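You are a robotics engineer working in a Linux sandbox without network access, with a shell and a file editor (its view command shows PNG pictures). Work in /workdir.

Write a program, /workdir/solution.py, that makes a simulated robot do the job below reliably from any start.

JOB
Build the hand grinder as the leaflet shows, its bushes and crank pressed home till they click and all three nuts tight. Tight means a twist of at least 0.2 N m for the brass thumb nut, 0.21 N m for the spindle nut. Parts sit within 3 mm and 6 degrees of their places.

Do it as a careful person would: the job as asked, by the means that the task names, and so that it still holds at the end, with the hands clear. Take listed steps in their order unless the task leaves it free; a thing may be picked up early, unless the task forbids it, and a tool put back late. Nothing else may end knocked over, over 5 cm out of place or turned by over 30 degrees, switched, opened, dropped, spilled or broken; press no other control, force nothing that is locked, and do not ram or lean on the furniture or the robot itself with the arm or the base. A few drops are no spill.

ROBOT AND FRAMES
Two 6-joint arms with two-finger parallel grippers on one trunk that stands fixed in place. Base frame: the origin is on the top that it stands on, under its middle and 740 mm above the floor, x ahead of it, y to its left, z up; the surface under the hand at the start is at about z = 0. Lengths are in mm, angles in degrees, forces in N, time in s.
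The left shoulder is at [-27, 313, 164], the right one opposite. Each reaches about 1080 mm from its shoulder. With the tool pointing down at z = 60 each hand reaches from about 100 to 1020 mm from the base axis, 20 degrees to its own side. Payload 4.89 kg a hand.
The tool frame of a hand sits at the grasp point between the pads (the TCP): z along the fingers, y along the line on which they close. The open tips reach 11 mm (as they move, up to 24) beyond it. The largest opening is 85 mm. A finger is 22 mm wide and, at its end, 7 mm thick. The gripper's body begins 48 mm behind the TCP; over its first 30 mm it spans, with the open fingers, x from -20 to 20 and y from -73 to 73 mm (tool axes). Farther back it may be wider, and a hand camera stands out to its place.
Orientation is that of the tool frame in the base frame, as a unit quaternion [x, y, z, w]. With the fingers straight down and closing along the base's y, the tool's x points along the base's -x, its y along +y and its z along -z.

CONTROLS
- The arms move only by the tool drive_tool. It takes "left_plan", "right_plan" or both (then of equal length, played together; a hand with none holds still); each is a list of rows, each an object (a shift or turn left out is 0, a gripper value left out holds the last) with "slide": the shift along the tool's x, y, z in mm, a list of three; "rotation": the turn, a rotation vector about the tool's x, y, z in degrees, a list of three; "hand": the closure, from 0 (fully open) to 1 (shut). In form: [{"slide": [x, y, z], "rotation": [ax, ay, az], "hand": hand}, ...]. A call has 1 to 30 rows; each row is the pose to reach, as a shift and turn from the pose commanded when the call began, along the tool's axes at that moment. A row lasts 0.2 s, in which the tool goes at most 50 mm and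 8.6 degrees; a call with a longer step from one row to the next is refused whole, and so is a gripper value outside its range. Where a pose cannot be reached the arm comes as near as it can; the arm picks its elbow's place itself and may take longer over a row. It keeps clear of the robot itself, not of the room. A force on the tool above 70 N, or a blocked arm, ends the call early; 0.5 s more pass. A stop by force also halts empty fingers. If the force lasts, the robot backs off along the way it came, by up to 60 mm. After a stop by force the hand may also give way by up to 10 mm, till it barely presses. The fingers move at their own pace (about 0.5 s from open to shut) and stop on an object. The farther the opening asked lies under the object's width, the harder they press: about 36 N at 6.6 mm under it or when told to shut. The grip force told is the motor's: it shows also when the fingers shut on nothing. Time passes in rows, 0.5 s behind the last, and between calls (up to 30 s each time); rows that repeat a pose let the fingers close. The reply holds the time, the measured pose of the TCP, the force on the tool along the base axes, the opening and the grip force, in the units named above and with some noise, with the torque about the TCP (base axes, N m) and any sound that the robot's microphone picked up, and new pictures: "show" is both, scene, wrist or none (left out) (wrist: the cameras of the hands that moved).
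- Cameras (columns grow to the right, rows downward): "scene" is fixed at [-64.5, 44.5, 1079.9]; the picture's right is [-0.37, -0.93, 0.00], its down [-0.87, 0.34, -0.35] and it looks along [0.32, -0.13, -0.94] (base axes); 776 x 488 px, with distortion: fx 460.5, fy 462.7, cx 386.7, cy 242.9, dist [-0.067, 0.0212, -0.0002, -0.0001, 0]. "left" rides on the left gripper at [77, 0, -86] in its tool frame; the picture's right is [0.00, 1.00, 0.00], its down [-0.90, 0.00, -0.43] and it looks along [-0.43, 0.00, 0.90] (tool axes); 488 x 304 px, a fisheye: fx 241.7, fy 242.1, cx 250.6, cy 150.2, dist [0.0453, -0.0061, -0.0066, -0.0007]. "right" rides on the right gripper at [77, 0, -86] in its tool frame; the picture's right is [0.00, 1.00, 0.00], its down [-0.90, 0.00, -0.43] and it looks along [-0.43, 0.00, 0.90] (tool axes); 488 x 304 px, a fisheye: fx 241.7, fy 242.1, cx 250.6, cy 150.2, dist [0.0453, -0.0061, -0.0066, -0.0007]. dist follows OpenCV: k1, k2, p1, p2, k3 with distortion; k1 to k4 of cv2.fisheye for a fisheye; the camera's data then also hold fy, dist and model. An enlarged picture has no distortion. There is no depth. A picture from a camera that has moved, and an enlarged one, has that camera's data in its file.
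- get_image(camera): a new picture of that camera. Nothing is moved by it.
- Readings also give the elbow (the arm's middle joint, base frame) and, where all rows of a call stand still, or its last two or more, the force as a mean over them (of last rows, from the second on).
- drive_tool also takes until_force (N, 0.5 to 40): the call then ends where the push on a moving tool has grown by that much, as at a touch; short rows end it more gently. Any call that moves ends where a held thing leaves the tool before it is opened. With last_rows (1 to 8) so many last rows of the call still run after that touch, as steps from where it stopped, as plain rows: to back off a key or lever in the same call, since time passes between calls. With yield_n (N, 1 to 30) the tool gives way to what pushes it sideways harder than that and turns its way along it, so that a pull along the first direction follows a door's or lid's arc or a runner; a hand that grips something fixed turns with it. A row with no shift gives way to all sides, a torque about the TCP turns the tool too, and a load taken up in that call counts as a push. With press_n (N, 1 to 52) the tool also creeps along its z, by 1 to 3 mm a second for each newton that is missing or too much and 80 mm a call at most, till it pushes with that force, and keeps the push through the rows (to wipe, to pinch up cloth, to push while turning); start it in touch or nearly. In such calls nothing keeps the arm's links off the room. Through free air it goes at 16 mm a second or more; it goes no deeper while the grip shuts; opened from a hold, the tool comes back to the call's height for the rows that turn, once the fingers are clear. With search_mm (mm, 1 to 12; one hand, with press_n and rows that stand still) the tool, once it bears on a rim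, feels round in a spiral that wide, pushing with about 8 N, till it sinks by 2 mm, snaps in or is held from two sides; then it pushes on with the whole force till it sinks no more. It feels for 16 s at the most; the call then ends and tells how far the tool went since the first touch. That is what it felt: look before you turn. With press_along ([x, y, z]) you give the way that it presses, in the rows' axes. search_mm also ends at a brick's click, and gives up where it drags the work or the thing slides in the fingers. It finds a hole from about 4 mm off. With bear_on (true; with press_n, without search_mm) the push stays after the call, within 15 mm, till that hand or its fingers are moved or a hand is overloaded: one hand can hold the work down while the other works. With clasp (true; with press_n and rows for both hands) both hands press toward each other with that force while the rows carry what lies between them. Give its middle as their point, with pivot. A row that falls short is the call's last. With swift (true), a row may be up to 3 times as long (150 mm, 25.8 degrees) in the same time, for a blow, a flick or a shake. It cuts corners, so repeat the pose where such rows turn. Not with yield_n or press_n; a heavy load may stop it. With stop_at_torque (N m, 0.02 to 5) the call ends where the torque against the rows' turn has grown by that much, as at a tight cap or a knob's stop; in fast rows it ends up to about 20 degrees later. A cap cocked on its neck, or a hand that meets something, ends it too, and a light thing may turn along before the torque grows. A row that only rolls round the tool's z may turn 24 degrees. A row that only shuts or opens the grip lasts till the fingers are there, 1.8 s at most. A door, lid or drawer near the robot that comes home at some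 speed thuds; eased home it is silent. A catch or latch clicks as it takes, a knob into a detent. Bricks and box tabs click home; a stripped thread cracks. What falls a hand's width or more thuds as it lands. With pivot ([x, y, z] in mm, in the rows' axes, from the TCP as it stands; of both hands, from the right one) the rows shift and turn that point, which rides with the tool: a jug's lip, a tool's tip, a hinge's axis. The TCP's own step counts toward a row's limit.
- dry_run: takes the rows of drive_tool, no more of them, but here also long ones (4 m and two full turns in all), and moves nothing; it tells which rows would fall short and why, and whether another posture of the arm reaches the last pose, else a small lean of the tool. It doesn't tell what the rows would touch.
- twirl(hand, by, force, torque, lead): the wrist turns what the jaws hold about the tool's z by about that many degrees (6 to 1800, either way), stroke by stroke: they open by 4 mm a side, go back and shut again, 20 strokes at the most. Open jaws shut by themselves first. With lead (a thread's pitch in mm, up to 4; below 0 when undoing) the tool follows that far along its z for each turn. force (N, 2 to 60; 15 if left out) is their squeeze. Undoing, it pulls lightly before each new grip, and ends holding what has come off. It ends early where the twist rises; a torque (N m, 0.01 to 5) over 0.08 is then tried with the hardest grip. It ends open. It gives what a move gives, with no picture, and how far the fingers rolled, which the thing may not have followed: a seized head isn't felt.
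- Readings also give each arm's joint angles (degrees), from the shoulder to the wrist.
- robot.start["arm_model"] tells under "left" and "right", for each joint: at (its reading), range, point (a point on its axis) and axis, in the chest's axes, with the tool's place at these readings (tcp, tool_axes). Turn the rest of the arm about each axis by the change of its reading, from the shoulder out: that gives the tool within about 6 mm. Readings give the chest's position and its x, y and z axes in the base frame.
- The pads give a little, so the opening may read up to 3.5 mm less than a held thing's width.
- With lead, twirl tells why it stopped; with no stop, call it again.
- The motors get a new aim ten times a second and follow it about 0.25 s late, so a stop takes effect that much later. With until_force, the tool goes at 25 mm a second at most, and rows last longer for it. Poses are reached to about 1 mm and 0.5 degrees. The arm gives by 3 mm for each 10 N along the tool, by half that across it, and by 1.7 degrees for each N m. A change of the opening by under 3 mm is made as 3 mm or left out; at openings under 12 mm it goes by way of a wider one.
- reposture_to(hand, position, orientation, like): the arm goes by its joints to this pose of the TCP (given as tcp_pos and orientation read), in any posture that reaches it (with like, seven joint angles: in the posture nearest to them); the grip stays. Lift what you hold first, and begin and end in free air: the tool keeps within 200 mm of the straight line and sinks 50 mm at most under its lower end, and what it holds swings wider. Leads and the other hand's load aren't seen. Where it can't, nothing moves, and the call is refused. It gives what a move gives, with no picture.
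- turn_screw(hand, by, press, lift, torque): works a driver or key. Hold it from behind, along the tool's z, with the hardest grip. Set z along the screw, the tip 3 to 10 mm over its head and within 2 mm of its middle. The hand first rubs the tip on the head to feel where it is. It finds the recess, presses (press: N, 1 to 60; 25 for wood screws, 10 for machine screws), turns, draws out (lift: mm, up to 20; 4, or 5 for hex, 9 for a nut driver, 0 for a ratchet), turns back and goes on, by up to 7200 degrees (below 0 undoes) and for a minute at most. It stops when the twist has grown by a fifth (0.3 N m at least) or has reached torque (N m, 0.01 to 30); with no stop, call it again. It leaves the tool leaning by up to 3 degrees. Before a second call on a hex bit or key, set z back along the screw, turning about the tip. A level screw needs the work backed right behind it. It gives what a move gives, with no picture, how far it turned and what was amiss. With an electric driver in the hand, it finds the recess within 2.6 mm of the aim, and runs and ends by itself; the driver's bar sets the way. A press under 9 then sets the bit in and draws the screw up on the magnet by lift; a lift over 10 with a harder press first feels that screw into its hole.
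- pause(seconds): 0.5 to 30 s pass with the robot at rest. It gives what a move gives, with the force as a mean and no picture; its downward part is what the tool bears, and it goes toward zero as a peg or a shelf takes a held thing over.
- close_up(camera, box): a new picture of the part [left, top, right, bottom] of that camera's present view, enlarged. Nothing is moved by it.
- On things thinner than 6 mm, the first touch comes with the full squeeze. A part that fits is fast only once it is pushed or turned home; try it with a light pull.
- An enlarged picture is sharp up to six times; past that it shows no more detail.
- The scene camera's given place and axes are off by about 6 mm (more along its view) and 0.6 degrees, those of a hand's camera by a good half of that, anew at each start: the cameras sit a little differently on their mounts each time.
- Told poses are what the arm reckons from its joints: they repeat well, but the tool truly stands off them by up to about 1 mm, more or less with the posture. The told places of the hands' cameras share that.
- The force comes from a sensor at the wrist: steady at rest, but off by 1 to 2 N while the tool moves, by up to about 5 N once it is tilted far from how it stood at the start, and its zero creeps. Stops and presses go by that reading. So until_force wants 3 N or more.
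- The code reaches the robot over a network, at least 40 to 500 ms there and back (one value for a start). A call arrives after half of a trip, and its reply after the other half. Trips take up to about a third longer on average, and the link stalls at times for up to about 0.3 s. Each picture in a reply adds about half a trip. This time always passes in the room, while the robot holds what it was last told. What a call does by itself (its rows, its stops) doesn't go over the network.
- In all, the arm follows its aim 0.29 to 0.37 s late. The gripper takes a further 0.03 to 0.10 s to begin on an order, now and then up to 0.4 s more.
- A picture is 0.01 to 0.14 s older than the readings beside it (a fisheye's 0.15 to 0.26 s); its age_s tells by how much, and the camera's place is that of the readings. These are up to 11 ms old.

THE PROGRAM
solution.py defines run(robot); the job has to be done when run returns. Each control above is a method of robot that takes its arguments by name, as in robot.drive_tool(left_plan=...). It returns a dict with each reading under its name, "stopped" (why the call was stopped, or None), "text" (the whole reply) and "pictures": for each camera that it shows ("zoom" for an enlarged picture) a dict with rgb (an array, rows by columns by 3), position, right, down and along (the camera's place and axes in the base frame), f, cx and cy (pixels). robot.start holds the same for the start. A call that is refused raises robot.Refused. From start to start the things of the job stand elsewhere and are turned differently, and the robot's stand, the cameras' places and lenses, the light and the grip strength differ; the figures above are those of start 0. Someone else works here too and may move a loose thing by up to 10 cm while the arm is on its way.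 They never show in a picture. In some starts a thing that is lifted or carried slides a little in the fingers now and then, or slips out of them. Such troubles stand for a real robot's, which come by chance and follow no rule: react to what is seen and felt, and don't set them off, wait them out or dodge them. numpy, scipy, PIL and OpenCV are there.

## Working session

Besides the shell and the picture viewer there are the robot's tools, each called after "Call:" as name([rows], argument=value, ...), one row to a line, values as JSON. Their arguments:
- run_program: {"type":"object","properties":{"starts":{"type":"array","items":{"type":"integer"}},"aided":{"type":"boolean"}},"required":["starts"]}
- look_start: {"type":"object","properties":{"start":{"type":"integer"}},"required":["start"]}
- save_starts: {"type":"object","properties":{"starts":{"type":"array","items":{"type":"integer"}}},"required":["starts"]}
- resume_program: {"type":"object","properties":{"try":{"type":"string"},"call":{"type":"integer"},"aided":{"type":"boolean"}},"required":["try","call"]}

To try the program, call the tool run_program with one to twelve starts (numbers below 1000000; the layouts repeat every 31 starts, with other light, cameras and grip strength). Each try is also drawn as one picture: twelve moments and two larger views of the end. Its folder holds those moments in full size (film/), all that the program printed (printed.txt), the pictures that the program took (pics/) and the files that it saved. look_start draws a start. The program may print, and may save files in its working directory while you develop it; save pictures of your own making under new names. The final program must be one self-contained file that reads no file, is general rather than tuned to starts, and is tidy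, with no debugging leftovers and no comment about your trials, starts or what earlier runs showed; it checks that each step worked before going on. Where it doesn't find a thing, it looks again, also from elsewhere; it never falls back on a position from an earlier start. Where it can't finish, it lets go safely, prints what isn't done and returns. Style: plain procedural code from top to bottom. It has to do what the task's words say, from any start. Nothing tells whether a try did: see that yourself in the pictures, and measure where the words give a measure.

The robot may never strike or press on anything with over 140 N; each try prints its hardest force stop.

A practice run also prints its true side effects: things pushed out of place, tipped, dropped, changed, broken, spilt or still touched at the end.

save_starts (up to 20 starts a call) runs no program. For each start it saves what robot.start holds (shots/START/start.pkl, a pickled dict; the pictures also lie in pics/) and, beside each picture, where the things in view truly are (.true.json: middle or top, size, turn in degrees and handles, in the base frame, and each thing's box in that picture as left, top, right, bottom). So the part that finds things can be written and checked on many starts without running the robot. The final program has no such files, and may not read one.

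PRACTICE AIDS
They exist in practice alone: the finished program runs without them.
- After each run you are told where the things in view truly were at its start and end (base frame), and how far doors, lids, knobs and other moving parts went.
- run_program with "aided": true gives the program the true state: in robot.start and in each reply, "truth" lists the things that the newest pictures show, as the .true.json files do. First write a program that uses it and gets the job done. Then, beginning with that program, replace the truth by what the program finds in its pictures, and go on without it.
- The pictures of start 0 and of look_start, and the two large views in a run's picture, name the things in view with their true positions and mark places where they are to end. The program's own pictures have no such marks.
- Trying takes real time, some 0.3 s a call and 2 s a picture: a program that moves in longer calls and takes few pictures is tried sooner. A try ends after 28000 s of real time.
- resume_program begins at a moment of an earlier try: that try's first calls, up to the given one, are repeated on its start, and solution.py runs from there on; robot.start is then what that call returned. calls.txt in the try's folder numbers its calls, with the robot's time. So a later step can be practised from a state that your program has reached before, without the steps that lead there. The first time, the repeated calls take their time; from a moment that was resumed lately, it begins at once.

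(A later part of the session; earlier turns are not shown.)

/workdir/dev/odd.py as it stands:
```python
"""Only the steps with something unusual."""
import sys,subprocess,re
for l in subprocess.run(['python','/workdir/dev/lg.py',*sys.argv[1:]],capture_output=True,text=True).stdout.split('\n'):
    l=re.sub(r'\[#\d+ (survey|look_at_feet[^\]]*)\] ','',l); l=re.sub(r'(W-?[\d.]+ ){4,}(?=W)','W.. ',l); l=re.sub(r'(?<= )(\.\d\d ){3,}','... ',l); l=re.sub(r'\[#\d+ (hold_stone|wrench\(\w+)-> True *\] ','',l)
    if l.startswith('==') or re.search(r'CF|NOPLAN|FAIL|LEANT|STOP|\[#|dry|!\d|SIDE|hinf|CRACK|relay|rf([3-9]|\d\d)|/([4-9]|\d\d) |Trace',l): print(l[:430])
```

```bash
cd /workdir; python dev/odd.py 044_start47 044_start41 044_start43 044_start45 044_start46 044_start48 044_start50 044_start38 | sed 's/STOP#[0-9]*([^)]*)[^)]*)//g' | cut -c1-420
```

```text
== 044_start47
#157 279s bush : .87 CT.91 Lc83p12 .12 TAKEFAIL#173 ... CF1.49 <bush 220.1,306.4,22.0 #179> [#179 restock([248, 319, 11] 130)] ... CT.95/t74.4 NOPLAN NOPLAN NOPLAN NOPLAN(relay) [#194 restock([158, 320, 10] 130)] ... CT.98/t74.8 NOPLAN NOPLAN NOPLAN NOPLAN(relay) [#212 restock([157, 320, 9] 130)] ... CT.98/t73.7 NOPLAN NOPLAN NOPLAN NOPLAN(relay) [#230 restock([157, 320, 9] 130)] ... CT.96/t73.7 NOPLAN NOPLAN NOPLAN 
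== 044_start41
#191 294s pinion : .76 CT.82 Lc27 .74 [#210 insert RAISED Slipped] [#210 DROP pinion(221.6,-48.8,42.8 t0.1 y-30)s0.82 low 43 from bed 43] [#214 restock([222, -49, 98] 130 [pinion])] [#233 recover -> None [('pinion spindle', [94.0, -24.0, 12.0], 98)]] ... CT.86/t97.8 NOPLAN NOPLAN NOPLAN NOPLAN(relay) [#242 restock([94, -24, 12] 130)] ... CT.79/t98.3 NOPLAN NOPLAN NOPLAN NOPLAN(relay) [#262 restock([94, -24, 11] 130)]
== 044_start43
#160 272s bush : .86 CT.92 Lc107p25 .89 [#182 insert RAISED Slipped] [#182 DROP bush(319.8,45.8,79.9 t0.1 y-94)s0.92 low 80 from bed 42] [#186 restock([320, 46, 91] 130 [bush])] [#197 recover -> None [('bronze bush', [357.0, 98.0, 10.0], 75)]] ... CT.94/t75.3 Lc170p50 ... SIDE rf1/1 s1.6 ... h1.41 snap 
#321 546s pillar : .83 CT.75 Rc40 .90 [#337 insert RAISED Slipped] [#337 DROP pillar(322.0,-85.4,80.0 t0.2 y23)s0.75 low 80 from bed 122] [#341 restock([322, -85, 108] 130 [pillar])] [#351 recover -> None []] .85 CT.71 Rc46 .86 .77 rf2/1 s-1.4 ... h0.81 
#500 1195s thumb nut : .92 CT.93 Lc53 .91 [#517 insert RAISED Slipped] [#517 DROP thumb nut(303.9,-54.9,126.6 t0.0 y-12)s0.93 low 127 from bed 89] [#521 restock([304, -55, 134] 130 [thumb nut])] [#538 recover -> None [('brass thumb nut', [393.0, -37.0, 7.0], 180)]] .76 CT.90 Rc52 .71 .73 rf3/0 s-2.4 [#565 insert -> None] [#565 set_down(right 32 [48])] rf3/0 s-0.5 .44 .86 CT.91/t180.0 NOPLAN NOPLAN Lc127p142 Lc127p142
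== 044_start45
#129 219s bush : .86 CT.86 Rc74 .86  [#147 DROP bush(77.7,203.5,24.3 t0.0 y0)s0.86 low 24 from bed 302] [#151 restock([78, 204, 35] 130 [bush])] [#165 recover -> None []] .87 CT.91 Rc74 .86 .85 rf0/2 s2.4 ... h2.29 snap 
#200 338s bush : .84 CT.88 Rc75 .85 [#223 insert RAISED Slipped] [#223 DROP bush(276.3,90.5,53.4 t0.4 y-25)s0.88 low 53 from bed 79] [#227 restock([276, 91, 64] 130 [bush])] [#237 recover -> None [('bronze bush', [251.0, 99.0, 11.0], 4)]] .82 CT.91 Lc97p12 .76 .84 rf3/5 s1.0 ... h1.66 snap 
#271 454s pinion : ... CT.49 Lc26 .77 .81 rf1/1 s2.5 w w w w .80 .72 SIDE rf5/0 s-2.3 ... h1.00 
#349 586s pillar : .86 CT.77 Rc42 .90 .80 rf3/2 s24.7 w w w w ... h-1.68 
#384 659s pillar : .79 CT.78 Rc41 .92 [#402 insert RAISED Slipped] [#402 DROP pillar(347.4,74.7,80.0 t0.2 y26)s0.78 low 80 from bed 57] [#406 restock([347, 75, 108] 130 [pillar])] [#430 recover -> None [] cpu4] ... CT.57 Lc49 .87 .83 rf2/1 s-0.5 ... h-0.68 
#510 897s thumb nut : .92 CT.93 Rc53 .92  [#531 insert RAISED Slipped] [#531 DROP thumb nut(394.7,-37.4,41.5 t0.3 y7)s0.93 low 41 from bed 97] [#535 restock([395, -37, 48] 130 [thumb nut])] [#553 recover -> None [] cpu3] .92 CT.91 Rc53 .91 .79 rf0/1 s13.8 w ... h6.59 ... h6.45 T T T T! ... h-0.50 
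#599 1234s thumb nut : .91 CT.94 Rc51 .92 [#619 insert RAISED Slipped] [#619 DROP thumb nut(374.4,66.1,94.3 t0.2 y52)s0.94 low 94 from bed 69] [#623 restock([374, 66, 101] 130 [thumb nut])] !1 [#650 recover -> None [('brass thumb nut', [376.0, 64.0, 7.0], 180)] cpu4] .41 .79 CT.94/t180.0 NOPLAN NOPLAN Lc170p142 Lc170p142(relay) .78 [#667 set_down(left 32 [48])] rf1/1 s-2.7 .75 CT.96/t89.8 Rc159p62 .78 .69 NOSIDE !6 r
#814 1890s spindle nut : .85 CT.97 Lc57 .90 [#834 insert RAISED Slipped] [#834 DROP spindle nut(267.1,-115.6,88.5 t0.3 y10)s0.97 low 88 from bed 149] [#838 restock([267, -116, 96] 130 [spindle nut])] [#857 recover -> None []] .76 CT.82 Rc53 .66 .80 rf4/1 s-2.5 [#881 insert -> None] [#881 set_down(right 32 [48])] rf3/2 s-0.9 .80 CT.91 Lc49 .71 .79 rf3/0 s-2.2 [#919 insert -> None  cpu5] [#919 set_down(left 32 [48])] r
== 044_start46
!1 
#92 152s bush : .85 CT.91 Lc73 .83 [#113 insert RAISED Slipped] [#113 DROP bush(346.4,129.3,42.1 t0.3 y25)s0.91 low 42 from bed 47] [#117 restock([346, 129, 53] 130 [bush])] [#127 recover -> None []] ... CF.76 <bush 380.7,165.3,0.0 #133> ... CF.77 <bush 381.0,165.0,0.0 #133> .83 CT.86 Rc77 .81 .76 rf1/1 s1.9 ... h2.38 snap 
#199 334s bush : [#199 restock([301, 140, 0] 900 [bush])] ... CF.80 <bush 381.8,162.2,-0.0 #285> [#285 restock([384, 165, 11] 130)] ... CF.70 <bush 381.9,164.7,0.0 #301> ... CF.70 <bush 381.9,164.7,0.0 #301> [#301 restock([301, 140, 0] 900 [bush])] ... CF.70 <bush 382.2,164.0,0.1 #383> ... CF.70 <bush 382.2,163.9,0.0 #383> [#383 mount RAISED Trouble no bush is found] 
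== 044_start48
.85 CT.70 Rc62p12 Rc62p12(relay) .92 [#98 set_down(right 32 [48])] rf1/0 s-0.4 .80 CT.63 Lc42p12 Lc42p12(relay) .78 [#130 set_down(left 64 [48])]  [#132 set_down RAISED Slipped] [#132 DROP pinion(275.6,90.7,31.4 t0.9 y-8)s0.63 low 31 from bed 129] [#136 restock([275, 91, 87] 130 [pinion])] [#146 recover -> None [('pinion spindle
#301 575s pinion : ... CT.77/t87.0 Lc154p76 .72 [#318 insert RAISED Slipped] [#318 DROP pinion(362.3,-53.3,81.6 t18.4 y115)s0.77 low 80 from bed 51] [#322 restock([345, -50, 134] 130 [pinion])] [#338 recover -> None [('pinion spindle', [353.0, 1.0, 29.0], 66)]] ... CF.70/t77.8 <pinion 404.1,-5.0,3.4 #347> ... CF.69/t78.0 <pinion 404.2,-5.0,3.1 #347> [#347 restock([313, -36, 0] 900 [pinion])] ... CF.68/t94.2 <pinion 4
#575 1152s pillar : .92 CT.79 Rc40 .93  [#594 insert RAISED Slipped] [#594 DROP pillar(387.5,-50.7,31.5 t0.1 y43)s0.79 low 32 from bed 78] [#598 restock([388, -51, 60] 130 [pillar])] [#610 restock([388, -51, 60] 320 [pillar])] [#639 recover -> None [('spacer pillar', [403.0, -89.0, 19.0], 90)] cpu8] ... CF.31/t110.7 <pillar 332.
== 044_start50
#127 236s bush : .85 CT.93 Lc70 .87 [#145 insert RAISED Slipped] [#145 DROP bush(246.4,86.0,31.8 t0.2 y-23)s0.93 low 32 from bed 95] [#149 restock([246, 86, 43] 130 [bush])] [#156 recover -> None [('bronze bush', [258.0, 151.0, 10.0], 75)]] ... CT.95/t75.3 Rc143p50 ... SIDE rf1/1 s1.5 ... h1.93 snap 
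#292 546s pillar : .86 CT.74 Rc44 .92 [#315 insert RAISED Slipped] [#315 DROP pillar(99.5,-1.8,126.5 t0.4 y172)s0.74 low 126 from bed 92] ... hinf ... hinf ... hinf [#327 sits(right pillar(99.5,-1.8,126.5 t0.4 y172)s0.74 (92.0,0.0,14.4 t0.0 y-15) 2.80) -> False] [#329 restock([100, -2, 155] 130 [pillar])] [#341 restock([100, -2, 155] 320 [pillar])] [#364 restock([100, -2, 155] 900 [pillar])] [#439 recover -> None [] 
#466 895s pillar : ... CF.77/t96.0 <pillar 742.9,-329.2,18.3 #473> [#473 restock([728, -328, 9] 130)] [#479 restock([191, 9, 0] 900 [pillar])] ... CF.65/t102.7 <pillar 659.9,-548.1,25.5 #567> ... CF.78 <tool rest 647.2,-508.3,-0.0 #567> ... CF.22/t102.8 <pillar 509.8,239.1,15.7 #577> [#577 restock([540, 240, 9] 130)] ... CF.31/t103.6 <pillar 516.2,232.4,16.0 #595> [#595 restock([540, 237, 9] 130)] ... CF.29/t102.6 <p
== 044_start38
.89 ... CT.52 Lc95p38 Lc95p38(relay) .91 [#103 set_down(left 56 [48])] rf0/0 s0.6 .75 CT.72 Lc52 Lc52(relay) .77 [#128 set_down(left 72 [48])] rf0/0 s0.1 [#137 clear_shoulders() -> True  cpu16] 
#189 377s bush : .85 CT.87 Lc76 .24 TAKEFAIL#200 ... CF1.41 <bush 261.7,290.1,22.0 #207> [#207 restock([292, 293, 11] 130)] .86 CT.85 Rc77 .86 .82 rf1/1 s1.9 ... h2.72 snap 
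#250 506s bush : .82 CT.83 Rc75 .86 [#274 insert RAISED Slipped] [#274 DROP bush(255.3,104.2,53.8 t0.1 y-29)s0.83 low 54 from bed 1] ... hinf ... hinf ... hinf [#287 sits(right bush(255.3,104.2,53.8 t0.1 y-29)s0.83 (0.0,0.0,15.0 t0.0 y60) 15.80) -> False] [#289 restock([255, 104, 65] 130 [bush])] [#302 recover -> None []] .81 CT.80 Lc73 .86 .85 rf1/1 s2.2 ... h2.23 snap 
#333 670s bush : .87 CT.73 Lc82p12 .89 .85 rf0/1 s13.5 .87 .84 SIDE rf0/0 s2.0 ... h3.01 snap 
#437 858s pillar : .85 CT.73 Rc40 .90 [#457 insert RAISED Slipped] [#457 DROP pillar(255.8,11.3,126.3 t0.3 y16)s0.73 low 126 from bed 93] ... hinf ... hinf ... hinf [#470 sits(right pillar(255.8,11.3,126.3 t0.3 y16)s0.73 (92.0,0.0,14.4 t0.0 y105) 2.80) -> False] [#472 restock([256, 11, 154] 130 [pillar])] [#489 recover -> None [('spacer pillar', [351.0, -26.0, 9.0], 90)] cpu5] .78 CT.85/t90.2 NOPLAN NOPLAN NOPLAN NOP
```

```bash
cd /workdir; grep -v "measure(" runs/044_start47/log.txt | tail -n +44 | cut -c1-250 | head -40
```

```text
[157 279s] mount -> None  cpu8 
[157 279s] mount(bush [-46 0 15]) 
[157 279s]  inspect(bush(246.6,317.2,0.0 t0.0 y0)s0.94) 
[167 294s]   confirm(2views bush(246.6,317.2,0.0 t0.0 y0)s0.94) -> True bush(247.5,318.6,-0.2 t0.0 y0)s0.91 true[247.0, 319.0, 11.0] tilt0 yaw-161.0 z[0.0, 22.0]  
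[167 294s]  inspect -> bush(247.5,318.6,-0.2 t0.0 y0)s0.91   
[167 294s]  plan_move(bush(247.5,318.6,-0.2 t0.0 y0)s0.91 [24] 26 []) -> plan[left c83 w22.6 b24 pitch12 tool(252.3,319.0,40.6 t168.0 y-175)]  cpu7 
[173 308s]  take(bush(247.5,318.6,-0.2 t0.0 y0)s0.91 plan[left c83 w22.6 b24 pitch12 tool(252.3,319.0,40.6 t168.0 y-175)]) -> False gap 34.8  
[173 308s]  inspect(bush(247.5,318.6,-0.2 t0.0 y0)s0.91) 
[179 317s]   confirm(2views bush(247.5,318.6,-0.2 t0.0 y0)s0.91) -> False bush(220.1,306.4,22.0 t0.0 y-0)s-1.49 true[247.0, 319.0, 11.0] tilt0 yaw-161.0 z[0.0, 22.0]  
[179 317s]   take_stock(2views [248, 319, 11] 34.40) -> []   
[179 317s]   restock([248, 319, 11] 130) 
[188 331s]    watch(69pts 285.00) -> 3views   
[188 331s]    take_stock(3views [248, 319, 11] 150 []) -> [bush(167.1,319.8,7.1 t76.0 y178)s0.95]   
[188 331s]   restock -> [bush(167.1,319.8,7.1 t76.0 y178)s0.95]   
[188 331s]  inspect -> None  cpu4 
[188 331s]  inspect(bush(167.1,319.8,7.1 t76.0 y178)s0.95) 
[194 339s]   confirm(2views bush(167.1,319.8,7.1 t76.0 y178)s0.95) -> True bush(168.5,320.1,6.9 t74.4 y154)s0.95 true[158.0, 321.0, 10.0] tilt75 yaw-98.0 z[-8.0, 28.0]  
[194 339s]  inspect -> bush(168.5,320.1,6.9 t74.4 y154)s0.95   
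[194 339s]  plan_move(bush(168.5,320.1,6.9 t74.4 y154)s0.95 [24] 26 [[left (252.3,319.0,40.6 t168.0 y-175)]]) -> None   
[194 339s]   plan_move(bush(168.5,320.1,6.9 t74.4 y154)s0.95 [48] 30 [[left (252.3,319.0,40.6 t168.0 y-175)]] 0) -> None   
[194 339s]   plan_move(bush(168.5,320.1,6.9 t74.4 y154)s0.95 [48] 30 [[left (252.3,319.0,40.6 t168.0 y-175)]] 7) -> None   
[194 339s]  plan_relay(bush(168.5,320.1,6.9 t74.4 y154)s0.95 [[left (252.3,319.0,40.6 t168.0 y-175)]]) -> None   
[194 339s]  restock([158, 320, 10] 130) 
[206 355s]   watch(59pts 285.00) -> 4views   
[206 355s]   take_stock(4views [158, 320, 10] 150 []) -> []   
[206 355s]  restock -> []   
[206 355s]  inspect(bush(168.5,320.1,6.9 t74.4 y154)s0.95) 
[212 362s]   confirm(2views bush(168.5,320.1,6.9 t74.4 y154)s0.95) -> True bush(167.9,320.5,6.6 t74.8 y-179)s0.98 true[158.0, 321.0, 10.0] tilt75 yaw-98.0 z[-8.0, 28.0]  
[212 362s]  inspect -> bush(167.9,320.5,6.6 t74.8 y-179)s0.98   
[212 362s]  plan_move(bush(167.9,320.5,6.6 t74.8 y-179)s0.98 [24] 26 []) -> None   
[212 362s]   plan_move(bush(167.9,320.5,6.6 t74.8 y-179)s0.98 [48] 30 [] 0) -> None   
[212 362s]   plan_move(bush(167.9,320.5,6.6 t74.8 y-179)s0.98 [48] 30 [] 7) -> None   
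[212 362s]  plan_relay(bush(167.9,320.5,6.6 t74.8 y-179)s0.98 []) -> None   
[212 362s]  restock([157, 320, 9] 130) 
[224 377s]   watch(59pts 285.00) -> 4views   
[224 377s]   take_stock(4views [157, 320, 9] 150 []) -> []   
[224 377s]  restock -> []   
[224 377s]  inspect(bush(167.9,320.5,6.6 t74.8 y-179)s0.98) 
[230 385s]   confirm(2views bush(167.9,320.5,6.6 t74.8 y-179)s0.98) -> True bush(168.0,320.6,6.3 t73.7 y173)s0.98 true[158.0, 321.0, 10.0] tilt75 yaw-98.0 z[-8.0, 28.0]  
[230 385s]  inspect -> bush(168.0,320.6,6.3 t73.7 y173)s0.98   
```

```bash
cd /workdir; ls; wc -l src/*.py; ls runs | tail -20; cat solution.py
```

```text
dev
log.txt
pics
runs
shots
solution.py
src
start0
tmp
   196 src/10_shapes.py
   101 src/20_arm.py
   154 src/30_fit.py
   336 src/40_move.py
    87 src/50_measure.py
   273 src/52_find.py
    96 src/54_room.py
   281 src/56_watch.py
   156 src/60_grasp.py
   509 src/70_steps.py
    33 src/90_run.py
  2222 total
042_start2
042_start3
042_start4
042_start6
043_start0
043_start10
043_start12
043_start14
043_start15
043_start16
043_start8
043_start9
044_start38
044_start41
044_start43
044_start45
044_start46
044_start47
044_start48
044_start50
import sys; sys.path.insert(0,'/workdir/dev')
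import drop
def run(robot): drop.run(robot)
```

```bash
cd /workdir; cat src/60_grasp.py
```

```text
# ------------------------------------------------------------------ planning grips
# A hold is a stretch of a part that the pads may close on, at a place along the part's x. Its floor is
# how low the fingers may come, and its turns are those that the hand may have about it.

ANY = tuple(range(0, 360, 15))


def hold(floor, low, high, width, cost=0.0, x=0.0, turns=(0,)):
    return {"floor": floor, "low": low, "high": high, "width": width, "cost": cost, "x": x, "turns": turns}


HOLDS = {
    "bush": [hold(14.8, 14.4, 22, 22.6), hold(1.2, 0, 7, 15.2, 30)],
    "pinion": [hold(63, 62, 110, 8), hold(31, 29.5, 49.6, 20, 5)],
    "double gear": [hold(50, 49.6, 66.5, 14), hold(29, 28, 42, 30, 40)],
    "drive gear": [hold(51, 49.6, 77, 14)],
    "pillar": [hold(30, 0, 56, 18), hold(18, 0, 56, 18, 5)],
    "bridge": [hold(1.2, 0, 9.8, 32, turns=(0, 180))],
    "flange": [hold(1.2, 0.5, 7.5, 34)],
    "thumb nut": [hold(4, 3.4, 14, 26.6)],
    "stone": [hold(4, 0.5, 15.6, 56)],
    "tool rest": [hold(72, 75.2, 83.8, 40, turns=(90, 270)), hold(72, 75.2, 83.8, 24, 10, turns=(0, 180)),
                  hold(50, 0, 75, 9, 20, turns=(0, 180)), hold(50, 0, 75, 14, 20, turns=(90, 270))],
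    "crank": [hold(6, 0, 20.8, 22, turns=(0, 180)), hold(34, 32, 50, 18, 20, 40, ANY)],
    "spindle nut": [hold(3.5, 3.4, 15, 30.6)],
}
REVERSIBLE = ("pillar", "flange", "stone", "bridge")
PITCHES = (0, 12, 25, 38, 50, 62, 76, 90, 104, 118, 130, 142, 155, 168, 180)


def top_of(name):
    return max(prism["high"] for prism in SHAPES[name])


def upside_down(name):
    return frame((0, 0, top_of(name)), (180, 0, 0))


def grip_pose(floor, width, pitch, beyond=11.0):
    """The tool's pose on an upright axis, with the finger tips down to the floor and so far beyond the axis."""
    side = np.sign(pitch) * (11 * np.cos(np.radians(pitch)) - beyond)
    return (pointing_down((side, 0, floor + 11 * abs(np.sin(np.radians(pitch)))), 0, pitch)
            @ frame((0, 0, -tip_reach(width))))


def backed(tool, far):
    return tool @ frame((0, 0, -far))


@lru_cache(maxsize=None)
def grips(name, pitch):
    """The ways to hold a part with the tool at this angle to its axis: cost, pose, width and way of approach."""
    found, alone = [], [new_thing(name, np.eye(4))]
    for grip, beyond in product(HOLDS[name], (11,) if pitch % 180 == 0 else (17, 14, 11, 7.5, 5)):
        width, pose = grip["width"], grip_pose(grip["floor"], grip["width"], pitch, beyond)
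        if abs(pitch) > 90:
            floor = top_of(name) - grip["high"] + 1.2
            pose = upside_down(name) @ grip_pose(floor, width, np.sign(pitch) * 180 - pitch, beyond)
        axis = np.arange(grip["low"], grip["high"], 0.5)[:, None] * UP
        on_pad = [apply(inverse(pose), axis + (error, 0, 0)) - (0, 0, tip_reach(width) - 18.5) for error in (-1.5, 1.5)]
        touch = min(np.all(np.abs(points) < (10.5, 1, 18), axis=1).sum() / 2 for points in on_pad)
        for turn in grip["turns"] if touch >= 3 else ():
            tool, back = frame((grip["x"], 0, 0), (0, 0, turn)) @ pose, 0
            room = room_at(hand_points(tool, width + 2), 0, alone)
            while 0.4 < room < 20:
                back += 8
                room = room_at(hand_points(backed(tool, back), width + 12), 0, alone)
            found += [(grip["cost"] + 80 / touch, tool, width, back)] * bool(room >= 20)
    return sorted(found, key=lambda grip: grip[0])


def stance_cost(hand, tool, gap, things, other=None):
    """How bad a pose is for the hand; infinite where it has no room."""
    points = hand_points(tool, gap)
    room = room_at(points, 0, things) if points[:, 2].min() > 0.5 else 0
    free = arm_room(hand, tool, other) if room > 0.3 else -1
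    return np.inf if free < 0 else 150 / (room + 2) + 150 / (free + 8) + abs(posture(hand, tool)[5]) / 40


def ranked(hand, tools, gap, things, back, rise, other=None):
    """Costs and numbers of the poses that the hand can come to along its z and from above, the best first."""
    for cost, k in sorted((stance_cost(hand, tool, gap, things, other), k) for k, tool in enumerate(tools)):
        ways = [backed(tools[k], back / 2), backed(tools[k], back), raised(tools[k], rise / 2), raised(tools[k], rise)]
        if cost < np.inf and all(stance_cost(hand, tool, gap, things, other) < np.inf for tool in ways):
            yield cost, k


def tilt_of(pose):
    return float(np.degrees(np.arccos(np.clip(pose[2, 2], -1, 1))))


def plan_move(part, seats, rise, spoilt, fall=0.0):
    """The best hand and grip, of those not spoilt, to bring a part to one of the seats, or None.

    The part comes to the seat from rise above it, and may be let go with fall still to go.
    """
    name, things, best = part["name"], standing(part), {"cost": np.inf}
    spots = [part["pose"][:3, 3], seats[0][:3, 3]]
    others = {hand: parking(OTHER[hand], spots)[0] for hand in SIDE}
    poses = [part["pose"]]
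    if name in REVERSIBLE:
        poses = [pose for pose in (part["pose"], part["pose"] @ upside_down(name)) if pose[2, 2] > -0.2]
    options = []
    for pose, hand, pitch in product(poses, SIDE, sorted({*PITCHES, *np.negative(PITCHES[1:-1])})):
        leans = np.abs(abs(pitch) - np.array([tilt_of(pose), tilt_of(seats[0])]))
        cost = (leans / 2 + leans ** 2 / 100).sum() + size(spots[0] - foot(hand)) / 60
        cost += 40 * (not is_calibrated(hand)) + 20 * sum(hand == used for used, _ in spoilt)
        if leans.max() < 91 and max(size(spot - foot(hand)) for spot in spots) < 1100:
            options.append((cost, pose, hand, pitch))
    for bound, pose, hand, pitch in sorted(options, key=lambda option: option[0]):
        for cost, grip, width, back in grips(name, pitch):
            if bound + cost + 12 > best["cost"]:
                break
            turns = heading(pose[2, :2]) + np.array(ANY) if name in ROUND else (0,)
            tools = [tool for tool in (pose @ frame(turn=(0, 0, turn)) @ grip for turn in turns)
                     if abs(tool[2, 1]) < 0.2 and tool[2, 2] < 0.1
                     and not any(hand == used and max(apart(tool, tried)) < 20 for used, tried in spoilt)]
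            for taking, k in islice(ranked(hand, tools, width + 12, things, back, 50, others[hand]), 1):
                ends = [raised(seat, fall) @ grip for seat in seats]
                cost += bound + taking + next(ranked(hand, ends, width + 7, things, back, rise, others[hand]), [np.inf])[0]
                if cost < best["cost"]:
                    held = inverse(pose) @ tools[k]
                    best = {"cost": cost, "hand": hand, "pose": pose, "grip": held, "width": width, "back": back,
                            "seats": [seat @ grip @ inverse(held) for seat in seats]}
    return best if best["cost"] < np.inf else None


def free_places(part, rest):
    """Poses for a part that rests this way, on free spots of the bench near the bed and between the arms."""
    middle, things = named("bed")[0]["pose"][:3, 3], standing(part)
    radius = np.hypot(*apply(rest, part_skin(part["name"]))[:, :2].T).max()
    spots = [spot * (1, 1, 0) for spot in bench_points(middle, 420, 30)
             if spot[0] > 120 and min(size(spot - foot(hand)) for hand in SIDE) > 270]

    def cost(spot):
        room = room_at(spot[None] + np.array([[5], [60]]) * UP, radius + 15, things)
        return np.inf if room < 0 else size(spot - middle) / 2 + max(size(spot - foot(hand)) for hand in SIDE) / 3 - 4 * room

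    chosen = []
    for value, spot in sorted(((cost(spot), spot) for spot in spots), key=lambda pair: pair[0]):
        if value < np.inf and len(chosen) < 4 and all(size(spot - other) > 100 for other in chosen):
            chosen.append(spot)
    return [frame(spot, (0, 0, yaw)) @ rest for spot in chosen for yaw in range(0, 360, 30)]


def plan_relay(part, spoilt):
    """A plan that brings a part to a better place on the bench, and as near to upright as can be."""
    name = part["name"]
    for tilt, spin in RESTS[name]:
        places = tilt < tilt_of(part["pose"]) + 15 and free_places(part, resting(name, tilt, spin))
        plan = places and plan_move(part, places, 30, spoilt, 7 * (0 < tilt < 180))
        if plan:
            return plan
    return None
```

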